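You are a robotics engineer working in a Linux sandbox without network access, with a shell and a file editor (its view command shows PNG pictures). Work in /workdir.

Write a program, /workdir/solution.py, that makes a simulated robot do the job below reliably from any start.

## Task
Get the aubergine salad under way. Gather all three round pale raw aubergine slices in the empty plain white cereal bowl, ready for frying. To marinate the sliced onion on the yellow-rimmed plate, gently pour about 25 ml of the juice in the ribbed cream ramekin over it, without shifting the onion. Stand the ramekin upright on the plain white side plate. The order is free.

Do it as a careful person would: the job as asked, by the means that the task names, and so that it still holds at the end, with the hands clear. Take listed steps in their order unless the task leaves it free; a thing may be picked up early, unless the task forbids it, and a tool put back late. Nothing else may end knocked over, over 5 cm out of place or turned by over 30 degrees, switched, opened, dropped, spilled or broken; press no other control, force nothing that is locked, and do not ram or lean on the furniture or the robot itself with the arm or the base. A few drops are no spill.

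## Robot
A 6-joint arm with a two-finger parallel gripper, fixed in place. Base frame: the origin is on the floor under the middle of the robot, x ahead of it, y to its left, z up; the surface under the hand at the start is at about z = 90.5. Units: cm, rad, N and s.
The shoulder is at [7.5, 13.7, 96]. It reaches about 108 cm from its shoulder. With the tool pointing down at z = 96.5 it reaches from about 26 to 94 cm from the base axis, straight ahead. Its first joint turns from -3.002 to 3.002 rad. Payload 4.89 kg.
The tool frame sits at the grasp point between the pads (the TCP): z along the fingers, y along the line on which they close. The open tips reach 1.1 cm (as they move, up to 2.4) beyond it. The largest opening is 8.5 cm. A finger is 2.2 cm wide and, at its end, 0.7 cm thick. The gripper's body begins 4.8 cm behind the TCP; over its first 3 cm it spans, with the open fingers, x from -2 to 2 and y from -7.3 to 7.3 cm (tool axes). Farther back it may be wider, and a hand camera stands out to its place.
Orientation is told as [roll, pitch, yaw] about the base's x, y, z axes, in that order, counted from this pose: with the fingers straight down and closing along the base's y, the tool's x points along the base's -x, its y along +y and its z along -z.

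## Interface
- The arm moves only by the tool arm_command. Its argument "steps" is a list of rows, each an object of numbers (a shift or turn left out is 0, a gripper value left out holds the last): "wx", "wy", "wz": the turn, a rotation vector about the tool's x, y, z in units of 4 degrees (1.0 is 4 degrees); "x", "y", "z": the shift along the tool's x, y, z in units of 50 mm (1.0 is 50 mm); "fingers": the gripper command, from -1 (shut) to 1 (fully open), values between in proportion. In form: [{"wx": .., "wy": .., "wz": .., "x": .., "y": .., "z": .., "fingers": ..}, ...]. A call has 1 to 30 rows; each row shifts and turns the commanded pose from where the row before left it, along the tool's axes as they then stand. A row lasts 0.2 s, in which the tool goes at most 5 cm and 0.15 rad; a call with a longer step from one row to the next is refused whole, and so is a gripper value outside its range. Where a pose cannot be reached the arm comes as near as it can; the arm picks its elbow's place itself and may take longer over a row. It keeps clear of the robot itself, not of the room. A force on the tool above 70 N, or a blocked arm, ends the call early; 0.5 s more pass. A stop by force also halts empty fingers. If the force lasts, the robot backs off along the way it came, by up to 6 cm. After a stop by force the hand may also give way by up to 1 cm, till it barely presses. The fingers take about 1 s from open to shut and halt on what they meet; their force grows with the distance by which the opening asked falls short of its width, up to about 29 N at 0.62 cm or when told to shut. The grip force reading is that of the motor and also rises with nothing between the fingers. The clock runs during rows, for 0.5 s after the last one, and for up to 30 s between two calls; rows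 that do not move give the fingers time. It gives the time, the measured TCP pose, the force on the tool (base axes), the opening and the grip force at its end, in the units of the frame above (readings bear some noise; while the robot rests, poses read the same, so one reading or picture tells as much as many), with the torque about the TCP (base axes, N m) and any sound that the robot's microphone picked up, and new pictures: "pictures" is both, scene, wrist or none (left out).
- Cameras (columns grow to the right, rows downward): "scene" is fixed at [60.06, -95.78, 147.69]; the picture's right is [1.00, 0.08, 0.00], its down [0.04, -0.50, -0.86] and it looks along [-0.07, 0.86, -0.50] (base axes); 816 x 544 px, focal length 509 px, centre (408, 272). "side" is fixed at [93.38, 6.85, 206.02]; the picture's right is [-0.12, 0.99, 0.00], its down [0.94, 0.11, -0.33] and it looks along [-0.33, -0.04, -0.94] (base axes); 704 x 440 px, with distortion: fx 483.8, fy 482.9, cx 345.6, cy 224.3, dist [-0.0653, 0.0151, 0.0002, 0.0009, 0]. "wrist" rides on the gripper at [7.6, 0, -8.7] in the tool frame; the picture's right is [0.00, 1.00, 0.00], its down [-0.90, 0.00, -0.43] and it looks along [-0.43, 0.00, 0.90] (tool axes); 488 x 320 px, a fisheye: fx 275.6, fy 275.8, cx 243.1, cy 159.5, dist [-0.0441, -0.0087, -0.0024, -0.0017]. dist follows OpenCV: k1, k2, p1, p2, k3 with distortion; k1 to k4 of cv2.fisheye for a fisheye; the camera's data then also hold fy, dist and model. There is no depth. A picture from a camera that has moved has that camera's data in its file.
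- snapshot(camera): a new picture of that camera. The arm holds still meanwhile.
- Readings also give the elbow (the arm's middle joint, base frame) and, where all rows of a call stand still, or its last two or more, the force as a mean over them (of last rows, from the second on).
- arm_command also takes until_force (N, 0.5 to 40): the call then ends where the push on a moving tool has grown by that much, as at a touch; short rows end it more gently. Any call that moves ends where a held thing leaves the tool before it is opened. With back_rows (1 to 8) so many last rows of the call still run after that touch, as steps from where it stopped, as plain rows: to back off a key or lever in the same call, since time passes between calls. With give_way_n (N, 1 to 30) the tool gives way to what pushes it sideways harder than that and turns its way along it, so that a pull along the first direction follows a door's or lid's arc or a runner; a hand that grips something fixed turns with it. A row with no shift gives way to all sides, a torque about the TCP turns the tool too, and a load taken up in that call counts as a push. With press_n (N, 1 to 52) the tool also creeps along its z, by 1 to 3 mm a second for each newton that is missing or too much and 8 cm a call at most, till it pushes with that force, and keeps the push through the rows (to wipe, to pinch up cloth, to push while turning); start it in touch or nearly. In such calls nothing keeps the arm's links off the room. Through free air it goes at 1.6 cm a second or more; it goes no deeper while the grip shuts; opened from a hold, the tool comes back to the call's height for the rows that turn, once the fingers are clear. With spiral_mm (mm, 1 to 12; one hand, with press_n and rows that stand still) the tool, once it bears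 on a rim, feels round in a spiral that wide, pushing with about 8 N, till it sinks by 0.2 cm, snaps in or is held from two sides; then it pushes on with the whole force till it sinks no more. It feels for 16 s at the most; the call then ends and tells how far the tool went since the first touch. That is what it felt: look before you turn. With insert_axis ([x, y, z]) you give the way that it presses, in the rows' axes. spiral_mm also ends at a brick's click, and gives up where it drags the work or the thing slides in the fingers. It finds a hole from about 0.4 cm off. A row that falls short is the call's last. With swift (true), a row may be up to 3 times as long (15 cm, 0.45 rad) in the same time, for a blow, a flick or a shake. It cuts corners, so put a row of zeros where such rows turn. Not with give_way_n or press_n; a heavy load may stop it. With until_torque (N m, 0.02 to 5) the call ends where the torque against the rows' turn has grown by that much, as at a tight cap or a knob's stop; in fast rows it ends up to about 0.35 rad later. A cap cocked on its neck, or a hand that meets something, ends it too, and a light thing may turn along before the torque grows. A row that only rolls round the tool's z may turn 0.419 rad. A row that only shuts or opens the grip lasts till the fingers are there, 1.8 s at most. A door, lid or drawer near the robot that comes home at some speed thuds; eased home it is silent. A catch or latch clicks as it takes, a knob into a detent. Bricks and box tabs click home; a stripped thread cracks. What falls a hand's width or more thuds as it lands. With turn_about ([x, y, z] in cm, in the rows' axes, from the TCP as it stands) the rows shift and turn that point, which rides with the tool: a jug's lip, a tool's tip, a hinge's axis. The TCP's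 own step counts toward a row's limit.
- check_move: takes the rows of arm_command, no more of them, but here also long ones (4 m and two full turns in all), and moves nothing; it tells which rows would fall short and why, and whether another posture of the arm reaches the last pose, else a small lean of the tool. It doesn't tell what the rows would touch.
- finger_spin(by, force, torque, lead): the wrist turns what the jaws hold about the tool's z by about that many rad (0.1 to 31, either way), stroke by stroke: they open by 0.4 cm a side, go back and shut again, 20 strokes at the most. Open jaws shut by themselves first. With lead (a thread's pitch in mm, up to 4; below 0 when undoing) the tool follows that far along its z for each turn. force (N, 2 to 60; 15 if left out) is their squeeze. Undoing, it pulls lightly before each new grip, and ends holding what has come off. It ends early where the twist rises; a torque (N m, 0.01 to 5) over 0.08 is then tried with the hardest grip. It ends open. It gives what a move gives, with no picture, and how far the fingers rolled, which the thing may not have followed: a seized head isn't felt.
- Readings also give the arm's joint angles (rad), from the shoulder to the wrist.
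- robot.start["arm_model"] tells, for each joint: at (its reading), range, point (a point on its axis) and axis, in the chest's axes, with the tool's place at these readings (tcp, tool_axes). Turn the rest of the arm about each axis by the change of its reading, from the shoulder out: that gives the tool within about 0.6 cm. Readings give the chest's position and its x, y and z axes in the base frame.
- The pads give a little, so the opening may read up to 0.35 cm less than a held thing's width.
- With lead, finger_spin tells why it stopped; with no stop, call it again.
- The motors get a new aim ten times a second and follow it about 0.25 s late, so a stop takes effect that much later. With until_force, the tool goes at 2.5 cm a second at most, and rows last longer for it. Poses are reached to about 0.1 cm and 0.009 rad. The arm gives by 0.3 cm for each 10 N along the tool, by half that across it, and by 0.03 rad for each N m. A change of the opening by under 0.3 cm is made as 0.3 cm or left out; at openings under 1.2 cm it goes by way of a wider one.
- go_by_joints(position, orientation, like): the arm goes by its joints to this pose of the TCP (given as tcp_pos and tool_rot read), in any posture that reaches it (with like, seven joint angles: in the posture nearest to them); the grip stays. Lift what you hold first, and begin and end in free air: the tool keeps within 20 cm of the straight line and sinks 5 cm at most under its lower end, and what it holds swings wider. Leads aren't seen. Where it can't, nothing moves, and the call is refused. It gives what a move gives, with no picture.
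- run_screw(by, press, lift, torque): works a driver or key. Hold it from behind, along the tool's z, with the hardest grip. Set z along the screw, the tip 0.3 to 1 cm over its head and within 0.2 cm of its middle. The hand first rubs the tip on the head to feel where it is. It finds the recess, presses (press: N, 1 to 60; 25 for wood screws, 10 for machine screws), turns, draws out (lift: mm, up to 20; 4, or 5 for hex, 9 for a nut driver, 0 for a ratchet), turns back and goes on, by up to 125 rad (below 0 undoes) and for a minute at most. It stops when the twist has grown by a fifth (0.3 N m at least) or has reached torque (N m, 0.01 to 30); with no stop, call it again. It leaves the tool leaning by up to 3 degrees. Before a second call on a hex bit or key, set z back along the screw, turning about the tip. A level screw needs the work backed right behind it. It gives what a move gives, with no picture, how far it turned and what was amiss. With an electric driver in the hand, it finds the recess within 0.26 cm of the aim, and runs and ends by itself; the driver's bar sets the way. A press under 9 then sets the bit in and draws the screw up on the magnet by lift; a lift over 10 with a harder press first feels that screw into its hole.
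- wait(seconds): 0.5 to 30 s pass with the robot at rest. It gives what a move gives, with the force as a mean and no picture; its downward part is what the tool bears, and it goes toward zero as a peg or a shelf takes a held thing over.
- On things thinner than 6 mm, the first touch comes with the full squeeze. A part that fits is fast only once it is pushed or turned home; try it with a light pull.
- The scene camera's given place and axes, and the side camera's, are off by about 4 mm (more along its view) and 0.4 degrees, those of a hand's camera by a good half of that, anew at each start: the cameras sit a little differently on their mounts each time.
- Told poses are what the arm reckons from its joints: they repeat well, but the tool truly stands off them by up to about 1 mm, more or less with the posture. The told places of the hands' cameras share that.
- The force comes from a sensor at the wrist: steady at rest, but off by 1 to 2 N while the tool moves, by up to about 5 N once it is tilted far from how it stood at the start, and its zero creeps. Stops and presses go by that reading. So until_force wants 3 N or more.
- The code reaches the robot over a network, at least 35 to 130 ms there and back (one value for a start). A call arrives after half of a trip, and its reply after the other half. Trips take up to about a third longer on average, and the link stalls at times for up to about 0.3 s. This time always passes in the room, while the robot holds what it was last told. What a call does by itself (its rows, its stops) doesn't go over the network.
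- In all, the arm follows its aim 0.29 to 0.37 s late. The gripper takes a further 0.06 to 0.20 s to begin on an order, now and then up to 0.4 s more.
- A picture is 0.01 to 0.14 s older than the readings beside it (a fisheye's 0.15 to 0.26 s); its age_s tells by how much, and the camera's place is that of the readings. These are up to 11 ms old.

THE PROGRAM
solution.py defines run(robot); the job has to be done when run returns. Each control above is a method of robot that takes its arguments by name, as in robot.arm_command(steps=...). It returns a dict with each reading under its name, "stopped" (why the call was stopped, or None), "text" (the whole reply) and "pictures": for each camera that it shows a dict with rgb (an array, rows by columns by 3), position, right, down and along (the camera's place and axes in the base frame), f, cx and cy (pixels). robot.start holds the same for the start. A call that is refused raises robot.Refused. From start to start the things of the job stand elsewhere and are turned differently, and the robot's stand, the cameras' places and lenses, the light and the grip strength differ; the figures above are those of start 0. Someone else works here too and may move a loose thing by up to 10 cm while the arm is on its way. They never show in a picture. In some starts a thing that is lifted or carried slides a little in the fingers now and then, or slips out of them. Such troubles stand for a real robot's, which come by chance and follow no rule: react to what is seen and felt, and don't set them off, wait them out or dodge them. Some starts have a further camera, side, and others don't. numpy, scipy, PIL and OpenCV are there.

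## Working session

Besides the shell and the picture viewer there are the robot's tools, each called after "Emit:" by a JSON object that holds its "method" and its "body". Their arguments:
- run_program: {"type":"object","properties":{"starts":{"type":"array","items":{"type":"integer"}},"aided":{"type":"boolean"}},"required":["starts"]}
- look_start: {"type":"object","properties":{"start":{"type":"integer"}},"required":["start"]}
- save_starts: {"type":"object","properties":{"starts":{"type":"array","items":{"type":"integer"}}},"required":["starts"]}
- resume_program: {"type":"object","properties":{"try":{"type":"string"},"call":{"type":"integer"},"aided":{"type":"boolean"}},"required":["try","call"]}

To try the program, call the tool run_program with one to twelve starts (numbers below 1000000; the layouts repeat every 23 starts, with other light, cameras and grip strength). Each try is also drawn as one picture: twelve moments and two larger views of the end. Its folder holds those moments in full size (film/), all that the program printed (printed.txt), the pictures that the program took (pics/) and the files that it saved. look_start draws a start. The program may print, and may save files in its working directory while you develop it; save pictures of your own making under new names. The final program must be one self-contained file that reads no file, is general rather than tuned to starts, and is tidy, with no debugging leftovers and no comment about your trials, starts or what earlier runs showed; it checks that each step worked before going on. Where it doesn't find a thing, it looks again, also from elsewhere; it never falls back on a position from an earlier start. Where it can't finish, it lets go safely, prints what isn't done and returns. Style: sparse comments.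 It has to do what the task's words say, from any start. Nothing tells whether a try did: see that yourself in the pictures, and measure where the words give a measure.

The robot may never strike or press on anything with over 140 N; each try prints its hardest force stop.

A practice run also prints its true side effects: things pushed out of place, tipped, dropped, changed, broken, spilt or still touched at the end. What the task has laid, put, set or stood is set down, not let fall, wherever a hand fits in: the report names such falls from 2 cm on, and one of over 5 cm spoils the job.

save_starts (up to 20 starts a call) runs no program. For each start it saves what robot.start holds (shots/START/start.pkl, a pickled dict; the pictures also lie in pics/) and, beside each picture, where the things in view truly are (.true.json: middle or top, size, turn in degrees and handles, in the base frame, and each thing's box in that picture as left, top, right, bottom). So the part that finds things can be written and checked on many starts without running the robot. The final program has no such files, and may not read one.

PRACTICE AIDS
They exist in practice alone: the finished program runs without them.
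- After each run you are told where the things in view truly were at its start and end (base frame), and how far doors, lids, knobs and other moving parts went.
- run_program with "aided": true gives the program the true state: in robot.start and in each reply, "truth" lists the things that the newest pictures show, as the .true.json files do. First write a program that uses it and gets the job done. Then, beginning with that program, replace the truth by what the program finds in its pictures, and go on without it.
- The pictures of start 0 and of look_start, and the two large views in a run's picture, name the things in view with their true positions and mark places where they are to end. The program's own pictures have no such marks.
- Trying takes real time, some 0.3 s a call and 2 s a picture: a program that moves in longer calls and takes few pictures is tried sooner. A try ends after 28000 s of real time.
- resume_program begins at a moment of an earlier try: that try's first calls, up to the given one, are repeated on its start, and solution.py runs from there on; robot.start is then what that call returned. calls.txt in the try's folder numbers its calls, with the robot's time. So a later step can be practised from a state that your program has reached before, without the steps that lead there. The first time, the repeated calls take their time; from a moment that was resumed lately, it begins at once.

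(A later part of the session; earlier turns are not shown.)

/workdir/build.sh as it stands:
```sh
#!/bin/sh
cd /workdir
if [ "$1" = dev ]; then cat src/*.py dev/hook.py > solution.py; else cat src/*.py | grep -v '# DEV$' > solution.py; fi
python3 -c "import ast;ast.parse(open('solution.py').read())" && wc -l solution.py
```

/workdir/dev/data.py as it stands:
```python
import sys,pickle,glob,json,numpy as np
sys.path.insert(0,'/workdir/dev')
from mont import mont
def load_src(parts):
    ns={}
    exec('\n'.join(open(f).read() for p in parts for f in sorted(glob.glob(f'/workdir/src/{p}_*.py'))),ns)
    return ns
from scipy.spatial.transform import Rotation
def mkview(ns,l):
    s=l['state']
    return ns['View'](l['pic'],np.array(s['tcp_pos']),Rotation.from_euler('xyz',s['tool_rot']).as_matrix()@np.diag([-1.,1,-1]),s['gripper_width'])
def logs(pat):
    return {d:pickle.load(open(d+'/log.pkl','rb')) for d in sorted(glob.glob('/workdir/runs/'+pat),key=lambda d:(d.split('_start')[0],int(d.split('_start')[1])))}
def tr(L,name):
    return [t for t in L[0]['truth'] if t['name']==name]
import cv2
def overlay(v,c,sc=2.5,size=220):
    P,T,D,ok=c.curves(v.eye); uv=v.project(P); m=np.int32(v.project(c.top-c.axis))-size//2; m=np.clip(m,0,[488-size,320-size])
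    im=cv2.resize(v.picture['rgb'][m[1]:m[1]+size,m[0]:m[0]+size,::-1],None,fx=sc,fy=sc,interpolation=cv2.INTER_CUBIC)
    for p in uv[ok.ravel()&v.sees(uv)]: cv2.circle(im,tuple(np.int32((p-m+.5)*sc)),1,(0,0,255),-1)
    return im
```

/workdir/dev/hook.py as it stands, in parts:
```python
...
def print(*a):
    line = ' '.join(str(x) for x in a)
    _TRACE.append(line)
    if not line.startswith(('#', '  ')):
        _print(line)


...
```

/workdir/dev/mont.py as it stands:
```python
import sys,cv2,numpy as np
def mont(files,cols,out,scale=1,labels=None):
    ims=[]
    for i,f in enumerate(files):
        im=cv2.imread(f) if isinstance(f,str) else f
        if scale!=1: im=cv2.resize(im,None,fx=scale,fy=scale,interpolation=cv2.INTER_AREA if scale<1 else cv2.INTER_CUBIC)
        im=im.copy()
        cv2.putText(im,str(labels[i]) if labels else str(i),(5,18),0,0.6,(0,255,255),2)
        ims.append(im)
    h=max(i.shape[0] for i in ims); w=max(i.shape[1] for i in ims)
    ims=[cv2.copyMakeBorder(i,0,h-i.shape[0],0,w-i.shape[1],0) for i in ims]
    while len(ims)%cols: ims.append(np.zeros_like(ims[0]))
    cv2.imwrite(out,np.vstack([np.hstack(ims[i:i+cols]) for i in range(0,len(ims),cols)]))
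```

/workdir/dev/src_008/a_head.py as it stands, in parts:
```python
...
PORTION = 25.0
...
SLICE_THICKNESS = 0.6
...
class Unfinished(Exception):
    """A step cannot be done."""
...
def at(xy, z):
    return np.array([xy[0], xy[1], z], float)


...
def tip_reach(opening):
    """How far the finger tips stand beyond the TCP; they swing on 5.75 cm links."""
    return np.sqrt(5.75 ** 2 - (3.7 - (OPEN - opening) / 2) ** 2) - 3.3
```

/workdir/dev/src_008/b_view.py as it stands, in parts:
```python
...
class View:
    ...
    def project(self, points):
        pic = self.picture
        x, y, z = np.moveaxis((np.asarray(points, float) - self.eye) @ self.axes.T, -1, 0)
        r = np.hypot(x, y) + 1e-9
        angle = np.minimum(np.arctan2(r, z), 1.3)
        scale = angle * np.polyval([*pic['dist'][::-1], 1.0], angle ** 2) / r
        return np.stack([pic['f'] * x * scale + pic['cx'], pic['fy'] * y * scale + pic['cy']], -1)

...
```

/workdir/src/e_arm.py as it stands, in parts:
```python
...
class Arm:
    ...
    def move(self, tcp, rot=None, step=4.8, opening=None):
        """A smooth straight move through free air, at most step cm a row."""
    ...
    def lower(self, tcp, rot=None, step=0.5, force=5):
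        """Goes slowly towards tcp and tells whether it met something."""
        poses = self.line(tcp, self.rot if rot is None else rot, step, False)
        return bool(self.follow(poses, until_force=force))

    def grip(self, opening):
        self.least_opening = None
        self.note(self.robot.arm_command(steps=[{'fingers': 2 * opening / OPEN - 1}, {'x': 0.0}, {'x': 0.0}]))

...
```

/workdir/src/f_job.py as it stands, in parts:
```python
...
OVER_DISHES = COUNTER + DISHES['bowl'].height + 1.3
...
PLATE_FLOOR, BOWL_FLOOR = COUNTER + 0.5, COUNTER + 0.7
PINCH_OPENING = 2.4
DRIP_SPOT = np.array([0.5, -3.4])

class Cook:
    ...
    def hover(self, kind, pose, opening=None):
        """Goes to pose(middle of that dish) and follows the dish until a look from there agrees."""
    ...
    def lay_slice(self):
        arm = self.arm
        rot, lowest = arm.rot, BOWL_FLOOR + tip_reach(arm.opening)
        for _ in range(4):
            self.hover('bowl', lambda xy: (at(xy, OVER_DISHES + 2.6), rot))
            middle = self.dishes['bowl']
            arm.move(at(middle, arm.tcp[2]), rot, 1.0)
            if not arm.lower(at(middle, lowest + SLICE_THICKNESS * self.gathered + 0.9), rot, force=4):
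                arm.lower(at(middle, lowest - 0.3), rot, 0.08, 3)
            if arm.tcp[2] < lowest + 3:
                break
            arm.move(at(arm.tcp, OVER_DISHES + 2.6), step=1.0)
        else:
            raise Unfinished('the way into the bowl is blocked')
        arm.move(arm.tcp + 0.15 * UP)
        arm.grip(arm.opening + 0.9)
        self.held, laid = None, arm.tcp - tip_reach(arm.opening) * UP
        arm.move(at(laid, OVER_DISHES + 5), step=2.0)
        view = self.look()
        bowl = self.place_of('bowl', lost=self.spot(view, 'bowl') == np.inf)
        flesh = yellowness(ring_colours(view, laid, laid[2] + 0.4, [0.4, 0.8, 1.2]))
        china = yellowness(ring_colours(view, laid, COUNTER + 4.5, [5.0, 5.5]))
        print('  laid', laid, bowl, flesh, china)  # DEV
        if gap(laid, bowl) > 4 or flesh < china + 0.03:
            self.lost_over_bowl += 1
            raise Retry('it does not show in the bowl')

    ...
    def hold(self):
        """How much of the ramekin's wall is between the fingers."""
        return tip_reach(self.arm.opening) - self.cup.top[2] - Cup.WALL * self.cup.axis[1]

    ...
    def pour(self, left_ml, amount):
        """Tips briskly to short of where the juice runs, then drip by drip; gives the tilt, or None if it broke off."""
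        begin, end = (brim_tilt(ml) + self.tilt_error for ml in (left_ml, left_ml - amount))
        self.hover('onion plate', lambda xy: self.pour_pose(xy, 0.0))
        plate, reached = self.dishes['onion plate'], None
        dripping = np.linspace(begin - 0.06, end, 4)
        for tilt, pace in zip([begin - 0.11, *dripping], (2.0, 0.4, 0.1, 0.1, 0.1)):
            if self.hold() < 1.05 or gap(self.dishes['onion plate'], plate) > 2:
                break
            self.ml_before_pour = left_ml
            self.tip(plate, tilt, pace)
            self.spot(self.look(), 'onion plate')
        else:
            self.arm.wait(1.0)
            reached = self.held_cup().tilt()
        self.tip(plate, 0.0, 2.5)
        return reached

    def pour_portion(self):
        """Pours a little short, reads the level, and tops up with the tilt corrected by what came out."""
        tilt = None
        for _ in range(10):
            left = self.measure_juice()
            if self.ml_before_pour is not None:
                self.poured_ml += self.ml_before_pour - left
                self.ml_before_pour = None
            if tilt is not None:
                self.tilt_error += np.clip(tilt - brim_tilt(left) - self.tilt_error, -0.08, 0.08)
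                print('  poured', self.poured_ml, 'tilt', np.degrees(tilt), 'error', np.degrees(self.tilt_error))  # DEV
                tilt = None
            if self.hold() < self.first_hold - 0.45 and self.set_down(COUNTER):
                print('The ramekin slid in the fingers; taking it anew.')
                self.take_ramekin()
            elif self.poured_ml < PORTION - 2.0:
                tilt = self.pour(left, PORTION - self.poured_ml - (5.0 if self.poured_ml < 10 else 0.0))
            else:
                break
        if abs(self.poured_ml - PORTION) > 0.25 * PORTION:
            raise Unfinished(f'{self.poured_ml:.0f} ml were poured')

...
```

```bash
cd /workdir/dev; python3 - <<'E'
from data import *
ns=load_src('ab')
L=list(logs('018_start0').values())[0]
x,y=np.meshgrid(np.arange(-8,5,0.045),np.arange(-8.5,7.5,0.045),indexing='ij')
P=np.stack([x+82.8,y+2.8,0*x+92.1],-1)
ims=[];lab=[]
for i in (3,5,7,8,9,10,12,14,15,16,17,19,21,22,23,24,26):
    v=mkview(ns,L[i]); ims.append(cv2.remap(L[i]['pic']['rgb'][...,::-1].copy(),np.float32(v.project(P)),None,cv2.INTER_CUBIC)); lab.append(f"{i} {L[i]['state']['time_s']}")
mont(ims,6,'/workdir/dev/a.png',0.88,lab)
import collections
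for i,l in enumerate(L):
    T=[t for t in l['truth'] if ('onion' in t['name'] or 'chilli' in t['name']) and 'size' in t and t['centre'][1]<2.5]
    if T: print(i,l['state']['time_s'],[(t['name'][:3],*t['centre'],t['yaw'],t['tilt']) for t in T][:5])
E
```

```text
3 29.9 [('oni', 80.5, -1.6, 92.1, 41.0, 4), ('oni', 82.7, -1.4, 92.3, -99.0, 29), ('inn', 82.9, -1.6, 92.1, -99.0, 29), ('mid', 83.1, -1.7, 92.0, -99.0, 29), ('inn', 80.5, -1.3, 92.1, 41.0, 4)]
6 56.2 [('out', 81.8, 2.4, 92.8, -64.0, 6)]
7 59.8 [('out', 81.8, 2.4, 92.8, -64.0, 6)]
8 69.4 [('out', 81.8, 2.4, 92.9, -65.0, 5), ('out', 80.4, -0.7, 92.1, 42.0, 4)]
9 79.5 [('out', 81.8, 2.4, 92.9, -65.0, 5), ('mid', 81.6, 2.4, 92.9, -65.0, 5), ('out', 80.4, -0.7, 92.1, 42.0, 5), ('oni', 82.7, -1.4, 92.3, -100.0, 28)]
10 90.2 [('out', 81.6, 2.4, 92.9, -62.0, 20), ('out', 80.3, -0.8, 92.2, 42.0, 12), ('mid', 80.4, -1.1, 92.2, 42.0, 12)]
13 124.5 [('out', 81.5, 2.3, 92.8, -62.0, 19), ('mid', 81.3, 2.4, 92.7, -62.0, 19), ('inn', 81.0, 2.4, 92.7, -62.0, 19), ('oni', 80.7, 2.4, 92.6, -62.0, 19), ('out', 80.4, -0.8, 92.2, 41.0, 12)]
14 128.1 [('out', 81.5, 2.3, 92.8, -62.0, 17), ('mid', 81.3, 2.4, 92.7, -62.0, 17), ('inn', 81.0, 2.4, 92.6, -62.0, 17), ('oni', 80.7, 2.4, 92.6, -62.0, 17), ('out', 80.4, -0.8, 92.2, 41.0, 12)]
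15 133.6 [('out', 81.5, 2.3, 92.7, -63.0, 13), ('mid', 81.3, 2.3, 92.7, -63.0, 13), ('inn', 81.0, 2.3, 92.6, -63.0, 13), ('oni', 80.7, 2.4, 92.5, -63.0, 13), ('out', 80.4, -0.8, 92.2, 41.0, 11)]
16 139.1 [('out', 81.5, 2.3, 92.7, -63.0, 12), ('mid', 81.2, 2.3, 92.6, -63.0, 12), ('inn', 81.0, 2.3, 92.6, -63.0, 12), ('oni', 80.6, 2.3, 92.5, -63.0, 12), ('out', 80.4, -0.8, 92.2, 41.0, 11)]
17 143.6 [('out', 81.4, 2.2, 92.6, -64.0, 8), ('mid', 81.1, 2.2, 92.5, -64.0, 8), ('inn', 80.9, 2.2, 92.5, -64.0, 8), ('oni', 80.5, 2.3, 92.5, -64.0, 8), ('out', 80.4, -0.8, 92.2, 41.0, 10)]
20 176.4 [('oni', 80.6, 2.4, 92.5, -66.0, 13), ('inn', 80.9, 2.4, 92.4, -66.0, 13), ('mid', 81.2, 2.3, 92.3, -66.0, 13), ('out', 81.4, 2.3, 92.3, -66.0, 13), ('mid', 80.0, 1.6, 91.7, -160.0, 20)]
21 180.0 [('oni', 80.6, 2.4, 92.5, -66.0, 14), ('inn', 80.9, 2.4, 92.4, -66.0, 14), ('mid', 81.2, 2.3, 92.3, -66.0, 14), ('out', 81.4, 2.3, 92.3, -66.0, 14), ('inn', 80.0, 1.8, 91.7, -159.0, 20)]
22 184.8 [('oni', 80.6, 2.4, 92.5, -66.0, 14), ('inn', 80.9, 2.4, 92.4, -66.0, 14), ('mid', 81.2, 2.3, 92.3, -66.0, 14), ('out', 81.4, 2.3, 92.3, -66.0, 14), ('mid', 80.0, 1.6, 91.7, -159.0, 20)]
23 188.9 [('oni', 80.6, 2.4, 92.5, -66.0, 14), ('inn', 80.9, 2.4, 92.4, -66.0, 14), ('mid', 81.2, 2.3, 92.3, -66.0, 14), ('out', 81.4, 2.3, 92.3, -66.0, 14), ('inn', 80.0, 1.8, 91.7, -159.0, 20)]
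24 194.1 [('oni', 80.6, 2.4, 92.5, -66.0, 14), ('inn', 80.9, 2.4, 92.4, -66.0, 14), ('mid', 81.2, 2.4, 92.3, -66.0, 14), ('out', 81.4, 2.3, 92.3, -66.0, 14), ('mid', 80.0, 1.6, 91.7, -159.0, 19)]
26 221.1 [('oni', 80.3, -1.7, 92.2, 39.0, 25), ('inn', 80.3, -1.4, 92.1, 39.0, 25), ('out', 83.7, -2.0, 91.7, -100.0, 4), ('oni', 81.5, -1.5, 91.7, -45.0, 89), ('mid', 83.5, -1.8, 91.7, -100.0, 4)]
```

View /workdir/dev/a.png

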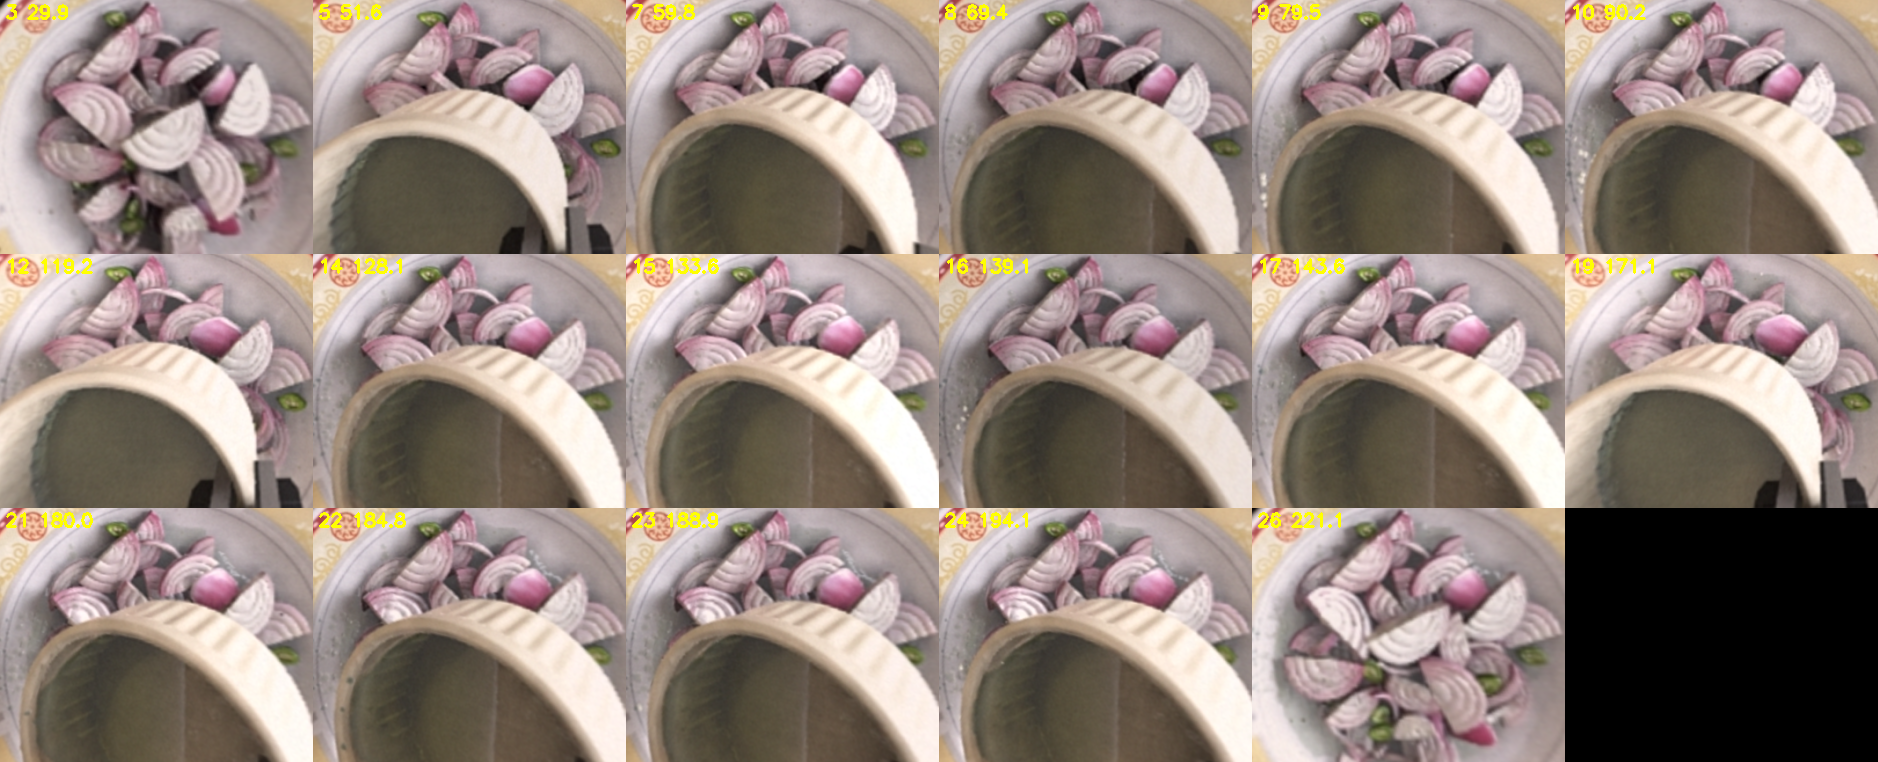

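```bash
cd /workdir/dev; sed -n 1,3p ../runs/018_start0/calls.txt | cut -c1-300; python3 - <<'E'
from data import *
import re
for s in (0,4,9):
    d=f'/workdir/runs/018_start{s}'
    L=pickle.load(open(d+'/log.pkl','rb'))
    out=[]
    for line in open(d+'/trace.txt'):
        m=re.match(r'#(\d+) t\S+ (\S+) n(\d+) p\[(.*?)\] r\[(.*?)\]',line)
        if m and 'tip' in m[2]: out.append(f'n{m[3]}:{m[5].split(",")[0]}')
        m=re.match(r'#(\d+) pic (\d+) (\S+)',line)
        if m and 'pour>look' in m[3]: out.append(f"(rest {L[int(m[2])]['state']['tool_rot'][0]})")
    print(s,' '.join(out))
E
```

```text
1 2.9 s arm_command
2 4.0 s wait
3 4.0 s snapshot
0 n14:0.405 (rest 0.403) n8:0.45 (rest 0.45) n30:0.504 n5:0.506 (rest 0.506) n30:0.567 n7:0.558 (rest 0.558) n30:0.621 n10:0.623 (rest 0.623) n16:-0.052 n17:0.518 (rest 0.517) n8:0.571 (rest 0.571) n18:0.602 (rest 0.602) n18:0.64 (rest 0.64) n13:0.66 (rest 0.66) n17:-0.042 n17:0.546 (rest 0.546) n8:0.602 (rest 0.602) n14:0.632 (rest 0.632) n11:0.651 (rest 0.651) n15:0.672 (rest 0.672) n17:-0.04
4 n13:0.376 (rest 0.374) n8:0.422 (rest 0.421) n30:0.477 n3:0.477 (rest 0.477) n30:0.532 n2:0.532 (rest 0.532) n30:0.583 n2:0.583 (rest 0.583) n15:-0.047
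9 n13:0.364 (rest 0.363) n8:0.412 (rest 0.412) n30:0.466 n2:0.464 (rest 0.464) n30:0.519 n3:0.522 (rest 0.522) n30:0.578 (rest 0.578) n15:-0.054 n15:0.464 (rest 0.464) n7:0.512 (rest 0.512) n17:0.533 (rest 0.533) n22:0.574 (rest 0.574) n16:0.6 (rest 0.6) n16:-0.054
```

```bash
cd /workdir; python3 - <<'E'
p='src/f_job.py'; s=open(p).read()
s=s.replace("DRIP_SPOT = np.array([0.5, -3.4])","DRIP_SPOT = np.array([0.7, -3.7])")
a=s.index("        dripping = np.linspace"); b=s.index("            if self.hold() < 1.05")
s=s[:a]+"""        stages = [(begin - 0.11, 2.0), (begin - 0.06, 0.4)]
        stages += [(tilt, 0.08) for tilt in np.linspace(begin - 0.06, end, 4)[1:]]
        for tilt, pace in stages:
"""+s[b:]
s=s.replace("""            elif self.poured_ml < PORTION - 2.0:
                tilt = self.pour(left, PORTION - self.poured_ml - (5.0 if self.poured_ml < 10 else 0.0))""",
"""            elif self.poured_ml < PORTION - 3.0:
                tilt = self.pour(left, PORTION - self.poured_ml - (2.5 if self.poured_ml < 10 else 0.0))""")
a=s.index("        rot, lowest = arm.rot"); b=s.index("        arm.grip(arm.opening + 0.9)")
s=s[:a]+"""        rot, pile = arm.rot, SLICE_THICKNESS * (self.gathered + self.lost_over_bowl)
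        height = BOWL_FLOOR + pile + tip_reach(arm.opening) + 0.5
        for _ in range(4):
            self.hover('bowl', lambda xy: (at(xy, OVER_DISHES + 2.6), rot))
            middle = self.dishes['bowl']
            arm.move(at(middle, arm.tcp[2]), rot, 1.0)
            if not arm.lower(at(middle, height + 0.8), rot, force=4):
                arm.lower(at(middle, height), rot, 0.1, 3)
            if arm.tcp[2] < height + 1.5:
                break
            arm.move(at(arm.tcp, OVER_DISHES + 2.6), step=1.0)
        else:
            raise Unfinished('the way into the bowl is blocked')
"""+s[b:]
open(p,'w').write(s)
E
./build.sh dev
```

```text
1005 solution.py
```

Emit:
{"method": "run_program", "body": {"starts": [40,41,42,43,44,45,46,47,48,49,50,51]}}

```text
start 40: the program ran to its end; ended at 299 s after 169 calls; force stops 0; side effects: raw brinjal broken; picture: runs/019_start40/film.png
truly, at the start (base frame, cm): raw aubergine slice middle [70.8, 27.3, 90.8], turned -83.0 degrees; cereal bowl middle [62.4, 53.5, 93.9], turned -65.0 degrees; raw aubergine slice middle [49.6, 11.1, 90.8], turned 18.0 degrees; raw aubergine slice middle [52.8, -1.5, 90.8], turned 112.0 degrees; ramekin middle [68.5, 9.0, 92.8], turned -129.0 degrees; yellow-rimmed plate middle [87.8, 2.8, 91.8], turned -90.0 degrees; side plate middle [58.8, -38.8, 91.5], turned 154.0 degrees
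truly, at the end (base frame, cm): raw aubergine slice middle [62.3, 53.5, 91.6], turned -84.0 degrees; cereal bowl middle [62.4, 53.5, 93.9], turned -65.0 degrees; raw aubergine slice middle [62.3, 53.3, 92.1], turned 15.0 degrees; raw aubergine slice middle [62.3, 53.4, 92.7], turned 108.0 degrees; ramekin middle [58.7, -38.8, 93.4], turned -129.0 degrees; yellow-rimmed plate middle [87.8, 2.8, 91.8], turned -90.0 degrees; side plate middle [58.8, -38.8, 91.5], turned 154.0 degrees
truly, parts that move: top drawer slides from 0 (shut) to 475 (open) mm: 0 at the start, 0 to 0 on the way, 0 at the end; second drawer slides from 0 (shut) to 475 (open) mm: 0 at the start, 0 to 0 on the way, 0 at the end
A slice: the fingers closed on nothing; looking again.
3 slices laid in the bowl, 22.5 ml of juice poured.

start 41: the program ran to its end; ended at 303 s after 163 calls; force stops 0; side effects: none; picture: runs/019_start41/film.png
truly, at the start (base frame, cm): raw aubergine slice middle [69.4, 20.3, 90.8], turned -78.0 degrees; cereal bowl middle [60.8, 47.5, 93.9], turned -40.0 degrees; raw aubergine slice middle [62.9, -12.2, 90.8], turned 54.0 degrees; raw aubergine slice middle [49.7, 9.6, 90.8], turned 130.0 degrees; ramekin middle [52.5, -6.0, 92.8], turned -79.0 degrees; yellow-rimmed plate middle [87.8, -2.2, 91.8], turned -90.0 degrees; side plate middle [58.2, -30.1, 91.5], turned -16.0 degrees
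truly, at the end (base frame, cm): raw aubergine slice middle [60.9, 47.6, 92.1], turned -79.0 degrees; cereal bowl middle [60.8, 47.5, 93.9], turned -40.0 degrees; raw aubergine slice middle [60.9, 47.7, 91.6], turned 55.0 degrees; raw aubergine slice middle [60.9, 47.4, 92.7], turned 127.0 degrees; ramekin middle [58.2, -30.0, 93.4], turned -70.0 degrees; yellow-rimmed plate middle [87.8, -2.2, 91.8], turned -90.0 degrees; side plate middle [58.2, -30.1, 91.5], turned -16.0 degrees
truly, parts that move: top drawer slides from 0 (shut) to 475 (open) mm: 0 at the start, 0 to 0 on the way, 0 at the end
The ramekin slid in the fingers; taking it anew.
3 slices laid in the bowl, 22.7 ml of juice poured.

start 42: the program ran to its end; ended at 245 s after 146 calls; force stops 0; side effects: none; picture: runs/019_start42/film.png
truly, at the start (base frame, cm): raw aubergine slice middle [59.8, 11.9, 90.8], turned 7.0 degrees; cereal bowl middle [53.2, 42.7, 93.9], turned 79.0 degrees; raw aubergine slice middle [62.2, 22.1, 90.8], turned -174.0 degrees; raw aubergine slice middle [38.9, 40.8, 90.8], turned 0.0 degrees; ramekin middle [45.2, 11.5, 92.8], turned 90.0 degrees; yellow-rimmed plate middle [77.8, 7.8, 91.8], turned -90.0 degrees; side plate middle [49.6, -26.6, 91.5], turned 104.0 degrees
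truly, at the end (base frame, cm): raw aubergine slice middle [53.3, 42.8, 92.7], turned 4.0 degrees; cereal bowl middle [53.2, 42.7, 93.9], turned 79.0 degrees; raw aubergine slice middle [53.4, 42.8, 92.1], turned 180.0 degrees; raw aubergine slice middle [53.3, 42.8, 91.6], turned -3.0 degrees; ramekin middle [49.6, -26.6, 93.4], turned 92.0 degrees; yellow-rimmed plate middle [77.8, 7.8, 91.8], turned -90.0 degrees; side plate middle [49.6, -26.6, 91.5], turned 104.0 degrees; tongs middle [78.7, -27.6, 92.0], turned -2.0 degrees; teaspoon middle [75.0, -21.5, 91.2], turned 3.0 degrees
truly, parts that move: top drawer slides from 0 (shut) to 475 (open) mm: 0 at the start, 0 to 0 on the way, 0 at the end
3 slices laid in the bowl, 24.6 ml of juice poured.

start 43: the program ran to its end; ended at 421 s after 234 calls; force stops 0; side effects: raw brinjal broken; picture: runs/019_start43/film.png
truly, at the start (base frame, cm): raw aubergine slice middle [40.1, 33.0, 90.8], turned -58.0 degrees; cereal bowl middle [46.7, 60.3, 93.9], turned -162.0 degrees; raw aubergine slice middle [46.8, 11.5, 90.8], turned 156.0 degrees; raw aubergine slice middle [61.4, 17.9, 90.8], turned -13.0 degrees; ramekin middle [43.7, 1.0, 92.8], turned -75.0 degrees; yellow-rimmed plate middle [77.8, 2.8, 91.8], turned -90.0 degrees; side plate middle [46.5, -22.8, 91.5], turned -118.0 degrees
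truly, at the end (base frame, cm): raw aubergine slice middle [46.8, 59.9, 91.6], turned -60.0 degrees; cereal bowl middle [46.7, 60.3, 93.9], turned -162.0 degrees; raw aubergine slice middle [46.9, 59.9, 92.1], turned 154.0 degrees; raw aubergine slice middle [47.1, 60.3, 92.7], turned -9.0 degrees; ramekin middle [46.5, -22.8, 93.4], turned -71.0 degrees; yellow-rimmed plate middle [77.8, 2.8, 91.8], turned -90.0 degrees; side plate middle [46.5, -22.8, 91.5], turned -118.0 degrees; teaspoon middle [75.0, -26.5, 91.2], turned 3.0 degrees; tongs middle [78.7, -32.6, 92.0], turned -2.0 degrees
truly, parts that move: top drawer slides from 0 (shut) to 475 (open) mm: 0 at the start, 0 to 0 on the way, 0 at the end; second drawer slides from 0 (shut) to 475 (open) mm: 0 at the start, 0 to 0 on the way, 0 at the end
A slice: it is not where it was; looking again.
A slice: it is not where it was; looking again.
3 slices laid in the bowl, 24.4 ml of juice poured.

start 44: the program ran to its end; ended at 941 s after 546 calls; force stops 0; side effects: raw brinjal broken; raw brinjal broken; raw brinjal broken; picture: runs/019_start44/film.png
truly, at the start (base frame, cm): raw aubergine slice middle [56.2, 27.3, 90.8], turned -165.0 degrees; cereal bowl middle [59.9, 49.3, 93.9], turned -176.0 degrees; raw aubergine slice middle [61.2, 11.7, 90.8], turned -149.0 degrees; raw aubergine slice middle [60.5, 36.2, 90.8], turned 90.0 degrees; ramekin middle [46.4, 9.4, 92.8], turned -54.0 degrees; yellow-rimmed plate middle [82.8, 2.8, 91.8], turned -90.0 degrees; side plate middle [54.8, -26.5, 91.5], turned 115.0 degrees
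truly, at the end (base frame, cm): raw aubergine slice middle [59.9, 49.0, 92.1], turned -167.0 degrees; cereal bowl middle [59.9, 49.3, 93.9], turned -176.0 degrees; raw aubergine slice middle [61.5, 11.5, 90.8], turned -158.0 degrees; raw aubergine slice middle [59.6, 49.6, 91.6], turned 96.0 degrees; ramekin middle [54.9, -26.6, 93.4], turned -58.0 degrees; yellow-rimmed plate middle [82.8, 2.8, 91.8], turned -90.0 degrees; side plate middle [54.8, -26.5, 91.5], turned 115.0 degrees
truly, parts that move: top drawer slides from 0 (shut) to 475 (open) mm: 0 at the start, 0 to 0 on the way, 0 at the end; second drawer slides from 0 (shut) to 475 (open) mm: 0 at the start, 0 to 0 on the way, 0 at the end; pepper mill crank turns from 0 (shut) to 360 (open) degrees: -0 at the start, -0 to -0 on the way, -0 at the end
A slice: the fingers closed on nothing; looking again.
A slice: the fingers closed on nothing; looking again.
A slice: the fingers closed on nothing; looking again.
A slice: it is not where it was; looking again.
A slice: the fingers closed on nothing; looking again.
A slice: the fingers closed on nothing; looking again.
A slice: the fingers closed on nothing; looking again.
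A slice: it is not where it was; looking again.
A slice: it is not where it was; looking again.
A slice: the fingers closed on nothing; looking again.
A slice: it is not where it was; looking again.
A slice: it is not where it was; looking again.
Not done: the slices are not all in the bowl ([ 91. -35. 104.] is out of reach).
2 slices laid in the bowl, 29.3 ml of juice poured.

start 45: the program ran to its end; ended at 447 s after 250 calls; force stops 0; side effects: raw brinjal broken; picture: runs/019_start45/film.png
truly, at the start (base frame, cm): raw aubergine slice middle [57.0, 18.8, 90.8], turned 157.0 degrees; cereal bowl middle [48.6, 42.3, 93.9], turned -77.0 degrees; raw aubergine slice middle [47.2, 5.0, 90.8], turned 91.0 degrees; raw aubergine slice middle [47.9, 12.8, 90.8], turned 126.0 degrees; ramekin middle [49.8, -5.7, 92.8], turned 40.0 degrees; yellow-rimmed plate middle [77.8, -2.2, 91.8], turned -90.0 degrees; side plate middle [52.0, -42.9, 91.5], turned 6.0 degrees; inner onion layer middle [72.5, -4.9, 92.0], turned -48.0 degrees; middle onion layer middle [72.7, -4.9, 91.9], turned -48.0 degrees; outer onion layer middle [73.6, -7.1, 91.5], turned 126.0 degrees; outer onion layer middle [73.0, -4.8, 91.9], turned -48.0 degrees; outer onion layer middle [72.0, -3.3, 91.5], turned -35.0 degrees; inner onion layer middle [75.5, -6.3, 92.1], turned 41.0 degrees; middle onion layer middle [75.4, -6.0, 92.1], turned 41.0 degrees; outer onion layer middle [73.1, -1.1, 92.0], turned 100.0 degrees; outer onion layer middle [75.4, -5.7, 92.1], turned 41.0 degrees
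truly, at the end (base frame, cm): raw aubergine slice middle [48.5, 42.1, 91.6], turned 155.0 degrees; cereal bowl middle [48.6, 42.3, 93.9], turned -77.0 degrees; raw aubergine slice middle [48.5, 42.2, 92.7], turned 92.0 degrees; raw aubergine slice middle [48.6, 42.2, 92.1], turned 123.0 degrees; ramekin middle [51.9, -43.0, 93.4], turned 41.0 degrees; yellow-rimmed plate middle [77.8, -2.2, 91.8], turned -90.0 degrees; side plate middle [52.0, -42.9, 91.5], turned 6.0 degrees; teaspoon middle [75.0, -31.5, 91.2], turned 3.0 degrees; tongs middle [78.6, -37.6, 92.0], turned -2.0 degrees; inner onion layer middle [72.4, -4.8, 92.0], turned -49.0 degrees; middle onion layer middle [72.7, -4.8, 91.9], turned -49.0 degrees; outer onion layer middle [72.9, -4.7, 91.9], turned -49.0 degrees
A slice: the fingers closed on nothing; looking again.
A slice: the fingers closed on nothing; looking again.
3 slices laid in the bowl, 24.7 ml of juice poured.

start 46: the program ran to its end; ended at 279 s after 161 calls; force stops 0; side effects: none; picture: runs/019_start46/film.png
truly, at the start (base frame, cm): raw aubergine slice middle [46.2, 21.0, 90.8], turned 56.0 degrees; cereal bowl middle [52.8, 42.7, 93.9], turned -66.0 degrees; raw aubergine slice middle [64.9, 11.7, 90.8], turned -143.0 degrees; raw aubergine slice middle [46.7, 6.7, 90.8], turned -112.0 degrees; ramekin middle [58.5, 21.8, 92.8], turned 179.0 degrees; yellow-rimmed plate middle [82.8, 2.8, 91.8], turned -90.0 degrees; side plate middle [54.1, -40.0, 91.5], turned 138.0 degrees
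truly, at the end (base frame, cm): raw aubergine slice middle [52.6, 42.6, 92.1], turned 55.0 degrees; cereal bowl middle [52.8, 42.7, 93.9], turned -66.0 degrees; raw aubergine slice middle [52.6, 42.6, 92.7], turned -145.0 degrees; raw aubergine slice middle [52.6, 42.5, 91.6], turned -113.0 degrees; ramekin middle [54.2, -40.0, 93.4], turned 179.0 degrees; yellow-rimmed plate middle [82.8, 2.8, 91.8], turned -90.0 degrees; side plate middle [54.1, -40.0, 91.5], turned 138.0 degrees
truly, parts that move: top drawer slides from 0 (shut) to 475 (open) mm: 0 at the start, 0 to 0 on the way, 0 at the end
The ramekin slid in the fingers; taking it anew.
3 slices laid in the bowl, 23.1 ml of juice poured.

start 47: the program ran to its end; ended at 605 s after 347 calls; force stops 0; side effects: raw brinjal broken; raw brinjal broken; picture: runs/019_start47/film.png
truly, at the start (base frame, cm): raw aubergine slice middle [54.2, 20.2, 90.8], turned -61.0 degrees; cereal bowl middle [62.0, 41.8, 93.9], turned -75.0 degrees; raw aubergine slice middle [43.9, 29.5, 90.8], turned 87.0 degrees; raw aubergine slice middle [39.6, 15.6, 90.8], turned 34.0 degrees; ramekin middle [43.1, 4.1, 92.8], turned 27.0 degrees; yellow-rimmed plate middle [77.8, 2.8, 91.8], turned -90.0 degrees; side plate middle [49.7, -24.1, 91.5], turned 100.0 degrees; outer onion layer middle [73.6, -2.1, 91.5], turned 126.0 degrees; inner onion layer middle [72.5, 0.1, 92.0], turned -48.0 degrees; teaspoon middle [75.0, -26.5, 91.2], turned 3.0 degrees; middle onion layer middle [72.7, 0.1, 91.9], turned -48.0 degrees; outer onion layer middle [73.0, 0.2, 91.9], turned -48.0 degrees; onion heart middle [75.5, -1.7, 92.1], turned 41.0 degrees; middle onion layer middle [71.8, 1.6, 91.6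], turned -35.0 degrees; inner onion layer middle [75.5, -1.3, 92.1], turned 41.0 degrees; outer onion layer middle [72.0, 1.7, 91.5], turned -35.0 degrees
truly, at the end (base frame, cm): raw aubergine slice middle [62.1, 41.8, 92.1], turned -62.0 degrees; cereal bowl middle [62.0, 41.8, 93.9], turned -75.0 degrees; raw aubergine slice middle [62.1, 41.7, 92.7], turned 80.0 degrees; raw aubergine slice middle [61.9, 41.9, 91.6], turned 34.0 degrees; ramekin middle [49.7, -24.2, 93.4], turned 25.0 degrees; yellow-rimmed plate middle [77.8, 2.8, 91.8], turned -90.0 degrees; side plate middle [49.7, -24.1, 91.5], turned 100.0 degrees; teaspoon middle [75.0, -26.5, 91.2], turned 3.0 degrees; tongs middle [78.6, -32.6, 92.0], turned -2.0 degrees
truly, parts that move: top drawer slides from 0 (shut) to 475 (open) mm: 0 at the start, 0 to 0 on the way, 0 at the end
A slice: it is not where it was; looking again.
A slice: the fingers closed on nothing; looking again.
A slice: the fingers closed on nothing; looking again.
A slice: the fingers closed on nothing; looking again.
A slice: the fingers closed on nothing; looking again.
3 slices laid in the bowl, 26.9 ml of juice poured.

start 48: the program ran to its end; ended at 386 s after 211 calls; force stops 0; side effects: onion heart tipped; onion layer tipped; onion layer tipped; onion layer tipped; picture: runs/019_start48/film.png
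truly, at the start (base frame, cm): raw aubergine slice middle [47.7, 7.6, 90.8], turned 119.0 degrees; cereal bowl middle [48.1, 57.0, 93.9], turned 175.0 degrees; raw aubergine slice middle [55.8, 11.5, 90.8], turned -129.0 degrees; raw aubergine slice middle [44.9, 32.0, 90.8], turned -30.0 degrees; ramekin middle [63.3, -6.8, 92.8], turned -105.0 degrees; yellow-rimmed plate middle [82.8, 2.8, 91.8], turned -90.0 degrees; side plate middle [53.8, -28.6, 91.5], turned 113.0 degrees
truly, at the end (base frame, cm): raw aubergine slice middle [47.8, 57.3, 91.6], turned 117.0 degrees; cereal bowl middle [48.1, 57.0, 93.9], turned 175.0 degrees; raw aubergine slice middle [48.0, 56.7, 92.7], turned -131.0 degrees; raw aubergine slice middle [47.8, 57.1, 92.1], turned -40.0 degrees; ramekin middle [53.7, -28.6, 93.4], turned -109.0 degrees; yellow-rimmed plate middle [82.8, 2.8, 91.8], turned -90.0 degrees; side plate middle [53.8, -28.6, 91.5], turned 113.0 degrees
truly, parts that move: top drawer slides from 0 (shut) to 475 (open) mm: 0 at the start, 0 to 0 on the way, 0 at the end; second drawer slides from 0 (shut) to 475 (open) mm: 0 at the start, 0 to 0 on the way, 0 at the end
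A slice: it is not where it was; looking again.
3 slices laid in the bowl, 25.8 ml of juice poured.

start 49: the program ran to its end; ended at 313 s after 185 calls; force stops 0; side effects: raw brinjal broken; picture: runs/019_start49/film.png
truly, at the start (base frame, cm): raw aubergine slice middle [39.6, 28.0, 90.8], turned 49.0 degrees; cereal bowl middle [57.9, 41.4, 93.9], turned -72.0 degrees; raw aubergine slice middle [58.1, 4.4, 90.8], turned 160.0 degrees; raw aubergine slice middle [42.8, 16.9, 90.8], turned 164.0 degrees; ramekin middle [45.0, 0.4, 92.8], turned 151.0 degrees; yellow-rimmed plate middle [77.8, 2.8, 91.8], turned -90.0 degrees; side plate middle [49.2, -35.6, 91.5], turned 8.0 degrees
truly, at the end (base frame, cm): raw aubergine slice middle [57.7, 41.4, 92.1], turned 47.0 degrees; cereal bowl middle [57.9, 41.4, 93.9], turned -72.0 degrees; raw aubergine slice middle [58.0, 41.6, 91.6], turned 157.0 degrees; raw aubergine slice middle [57.8, 41.7, 92.7], turned 159.0 degrees; ramekin middle [49.2, -35.5, 93.4], turned 156.0 degrees; yellow-rimmed plate middle [77.8, 2.8, 91.8], turned -90.0 degrees; side plate middle [49.2, -35.6, 91.5], turned 8.0 degrees; teaspoon middle [75.0, -26.5, 91.2], turned 3.0 degrees; tongs middle [78.7, -32.6, 92.0], turned -2.0 degrees
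truly, parts that move: top drawer slides from 0 (shut) to 475 (open) mm: 0 at the start, 0 to 0 on the way, 0 at the end
A slice: it slipped out of the fingers; looking again.
The ramekin slid in the fingers; taking it anew.
3 slices laid in the bowl, 24.7 ml of juice poured.

start 50: the program ran to its end; ended at 238 s after 140 calls; force stops 0; side effects: none; picture: runs/019_start50/film.png
truly, at the start (base frame, cm): raw aubergine slice middle [60.6, 12.9, 90.8], turned -79.0 degrees; cereal bowl middle [58.7, 35.8, 93.9], turned 4.0 degrees; raw aubergine slice middle [44.4, 6.0, 90.8], turned 2.0 degrees; raw aubergine slice middle [62.5, 21.8, 90.8], turned 124.0 degrees; ramekin middle [55.4, 2.2, 92.8], turned -38.0 degrees; yellow-rimmed plate middle [82.8, 2.8, 91.8], turned -90.0 degrees; side plate middle [49.8, -33.0, 91.5], turned -94.0 degrees
truly, at the end (base frame, cm): raw aubergine slice middle [58.5, 35.8, 92.7], turned -81.0 degrees; cereal bowl middle [58.7, 35.8, 93.9], turned 4.0 degrees; raw aubergine slice middle [58.7, 35.5, 91.6], turned -2.0 degrees; raw aubergine slice middle [58.4, 35.6, 92.1], turned 123.0 degrees; ramekin middle [49.8, -33.0, 93.4], turned -37.0 degrees; yellow-rimmed plate middle [82.8, 2.8, 91.8], turned -90.0 degrees; side plate middle [49.8, -33.0, 91.5], turned -94.0 degrees
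truly, parts that move: top drawer slides from 0 (shut) to 475 (open) mm: 0 at the start, 0 to 0 on the way, 0 at the end
3 slices laid in the bowl, 24.6 ml of juice poured.

start 51: the program ran to its end; ended at 243 s after 140 calls; force stops 0; side effects: none; picture: runs/019_start51/film.png
truly, at the start (base frame, cm): raw aubergine slice middle [62.9, 24.1, 90.8], turned -105.0 degrees; cereal bowl middle [55.7, 46.8, 93.9], turned -86.0 degrees; raw aubergine slice middle [51.5, 28.6, 90.8], turned 65.0 degrees; raw aubergine slice middle [51.3, 13.1, 90.8], turned -41.0 degrees; ramekin middle [57.3, -0.1, 92.8], turned 116.0 degrees; yellow-rimmed plate middle [82.8, 2.8, 91.8], turned -90.0 degrees; side plate middle [52.8, -36.8, 91.5], turned -74.0 degrees; onion sliver middle [77.0, 3.0, 91.7], turned 69.0 degrees; outer onion layer middle [77.0, 1.7, 91.5], turned -35.0 degrees; outer onion layer middle [78.1, 3.9, 92.0], turned 100.0 degrees; outer onion layer middle [78.0, 0.2, 91.9], turned -48.0 degrees; red onion piece middle [79.3, 5.5, 92.1], turned -123.0 degrees
truly, at the end (base frame, cm): raw aubergine slice middle [55.7, 46.9, 92.1], turned -106.0 degrees; cereal bowl middle [55.7, 46.8, 93.9], turned -86.0 degrees; raw aubergine slice middle [55.7, 46.9, 91.6], turned 62.0 degrees; raw aubergine slice middle [55.9, 46.7, 92.7], turned -44.0 degrees; ramekin middle [52.7, -36.8, 93.4], turned 122.0 degrees; yellow-rimmed plate middle [82.8, 2.8, 91.8], turned -90.0 degrees; side plate middle [52.8, -36.8, 91.5], turned -74.0 degrees
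truly, parts that move: top drawer slides from 0 (shut) to 475 (open) mm: 0 at the start, 0 to 0 on the way, 0 at the end; second drawer slides from 0 (shut) to 475 (open) mm: 0 at the start, 0 to 0 on the way, 0 at the end
3 slices laid in the bowl, 22.6 ml of juice poured.
```

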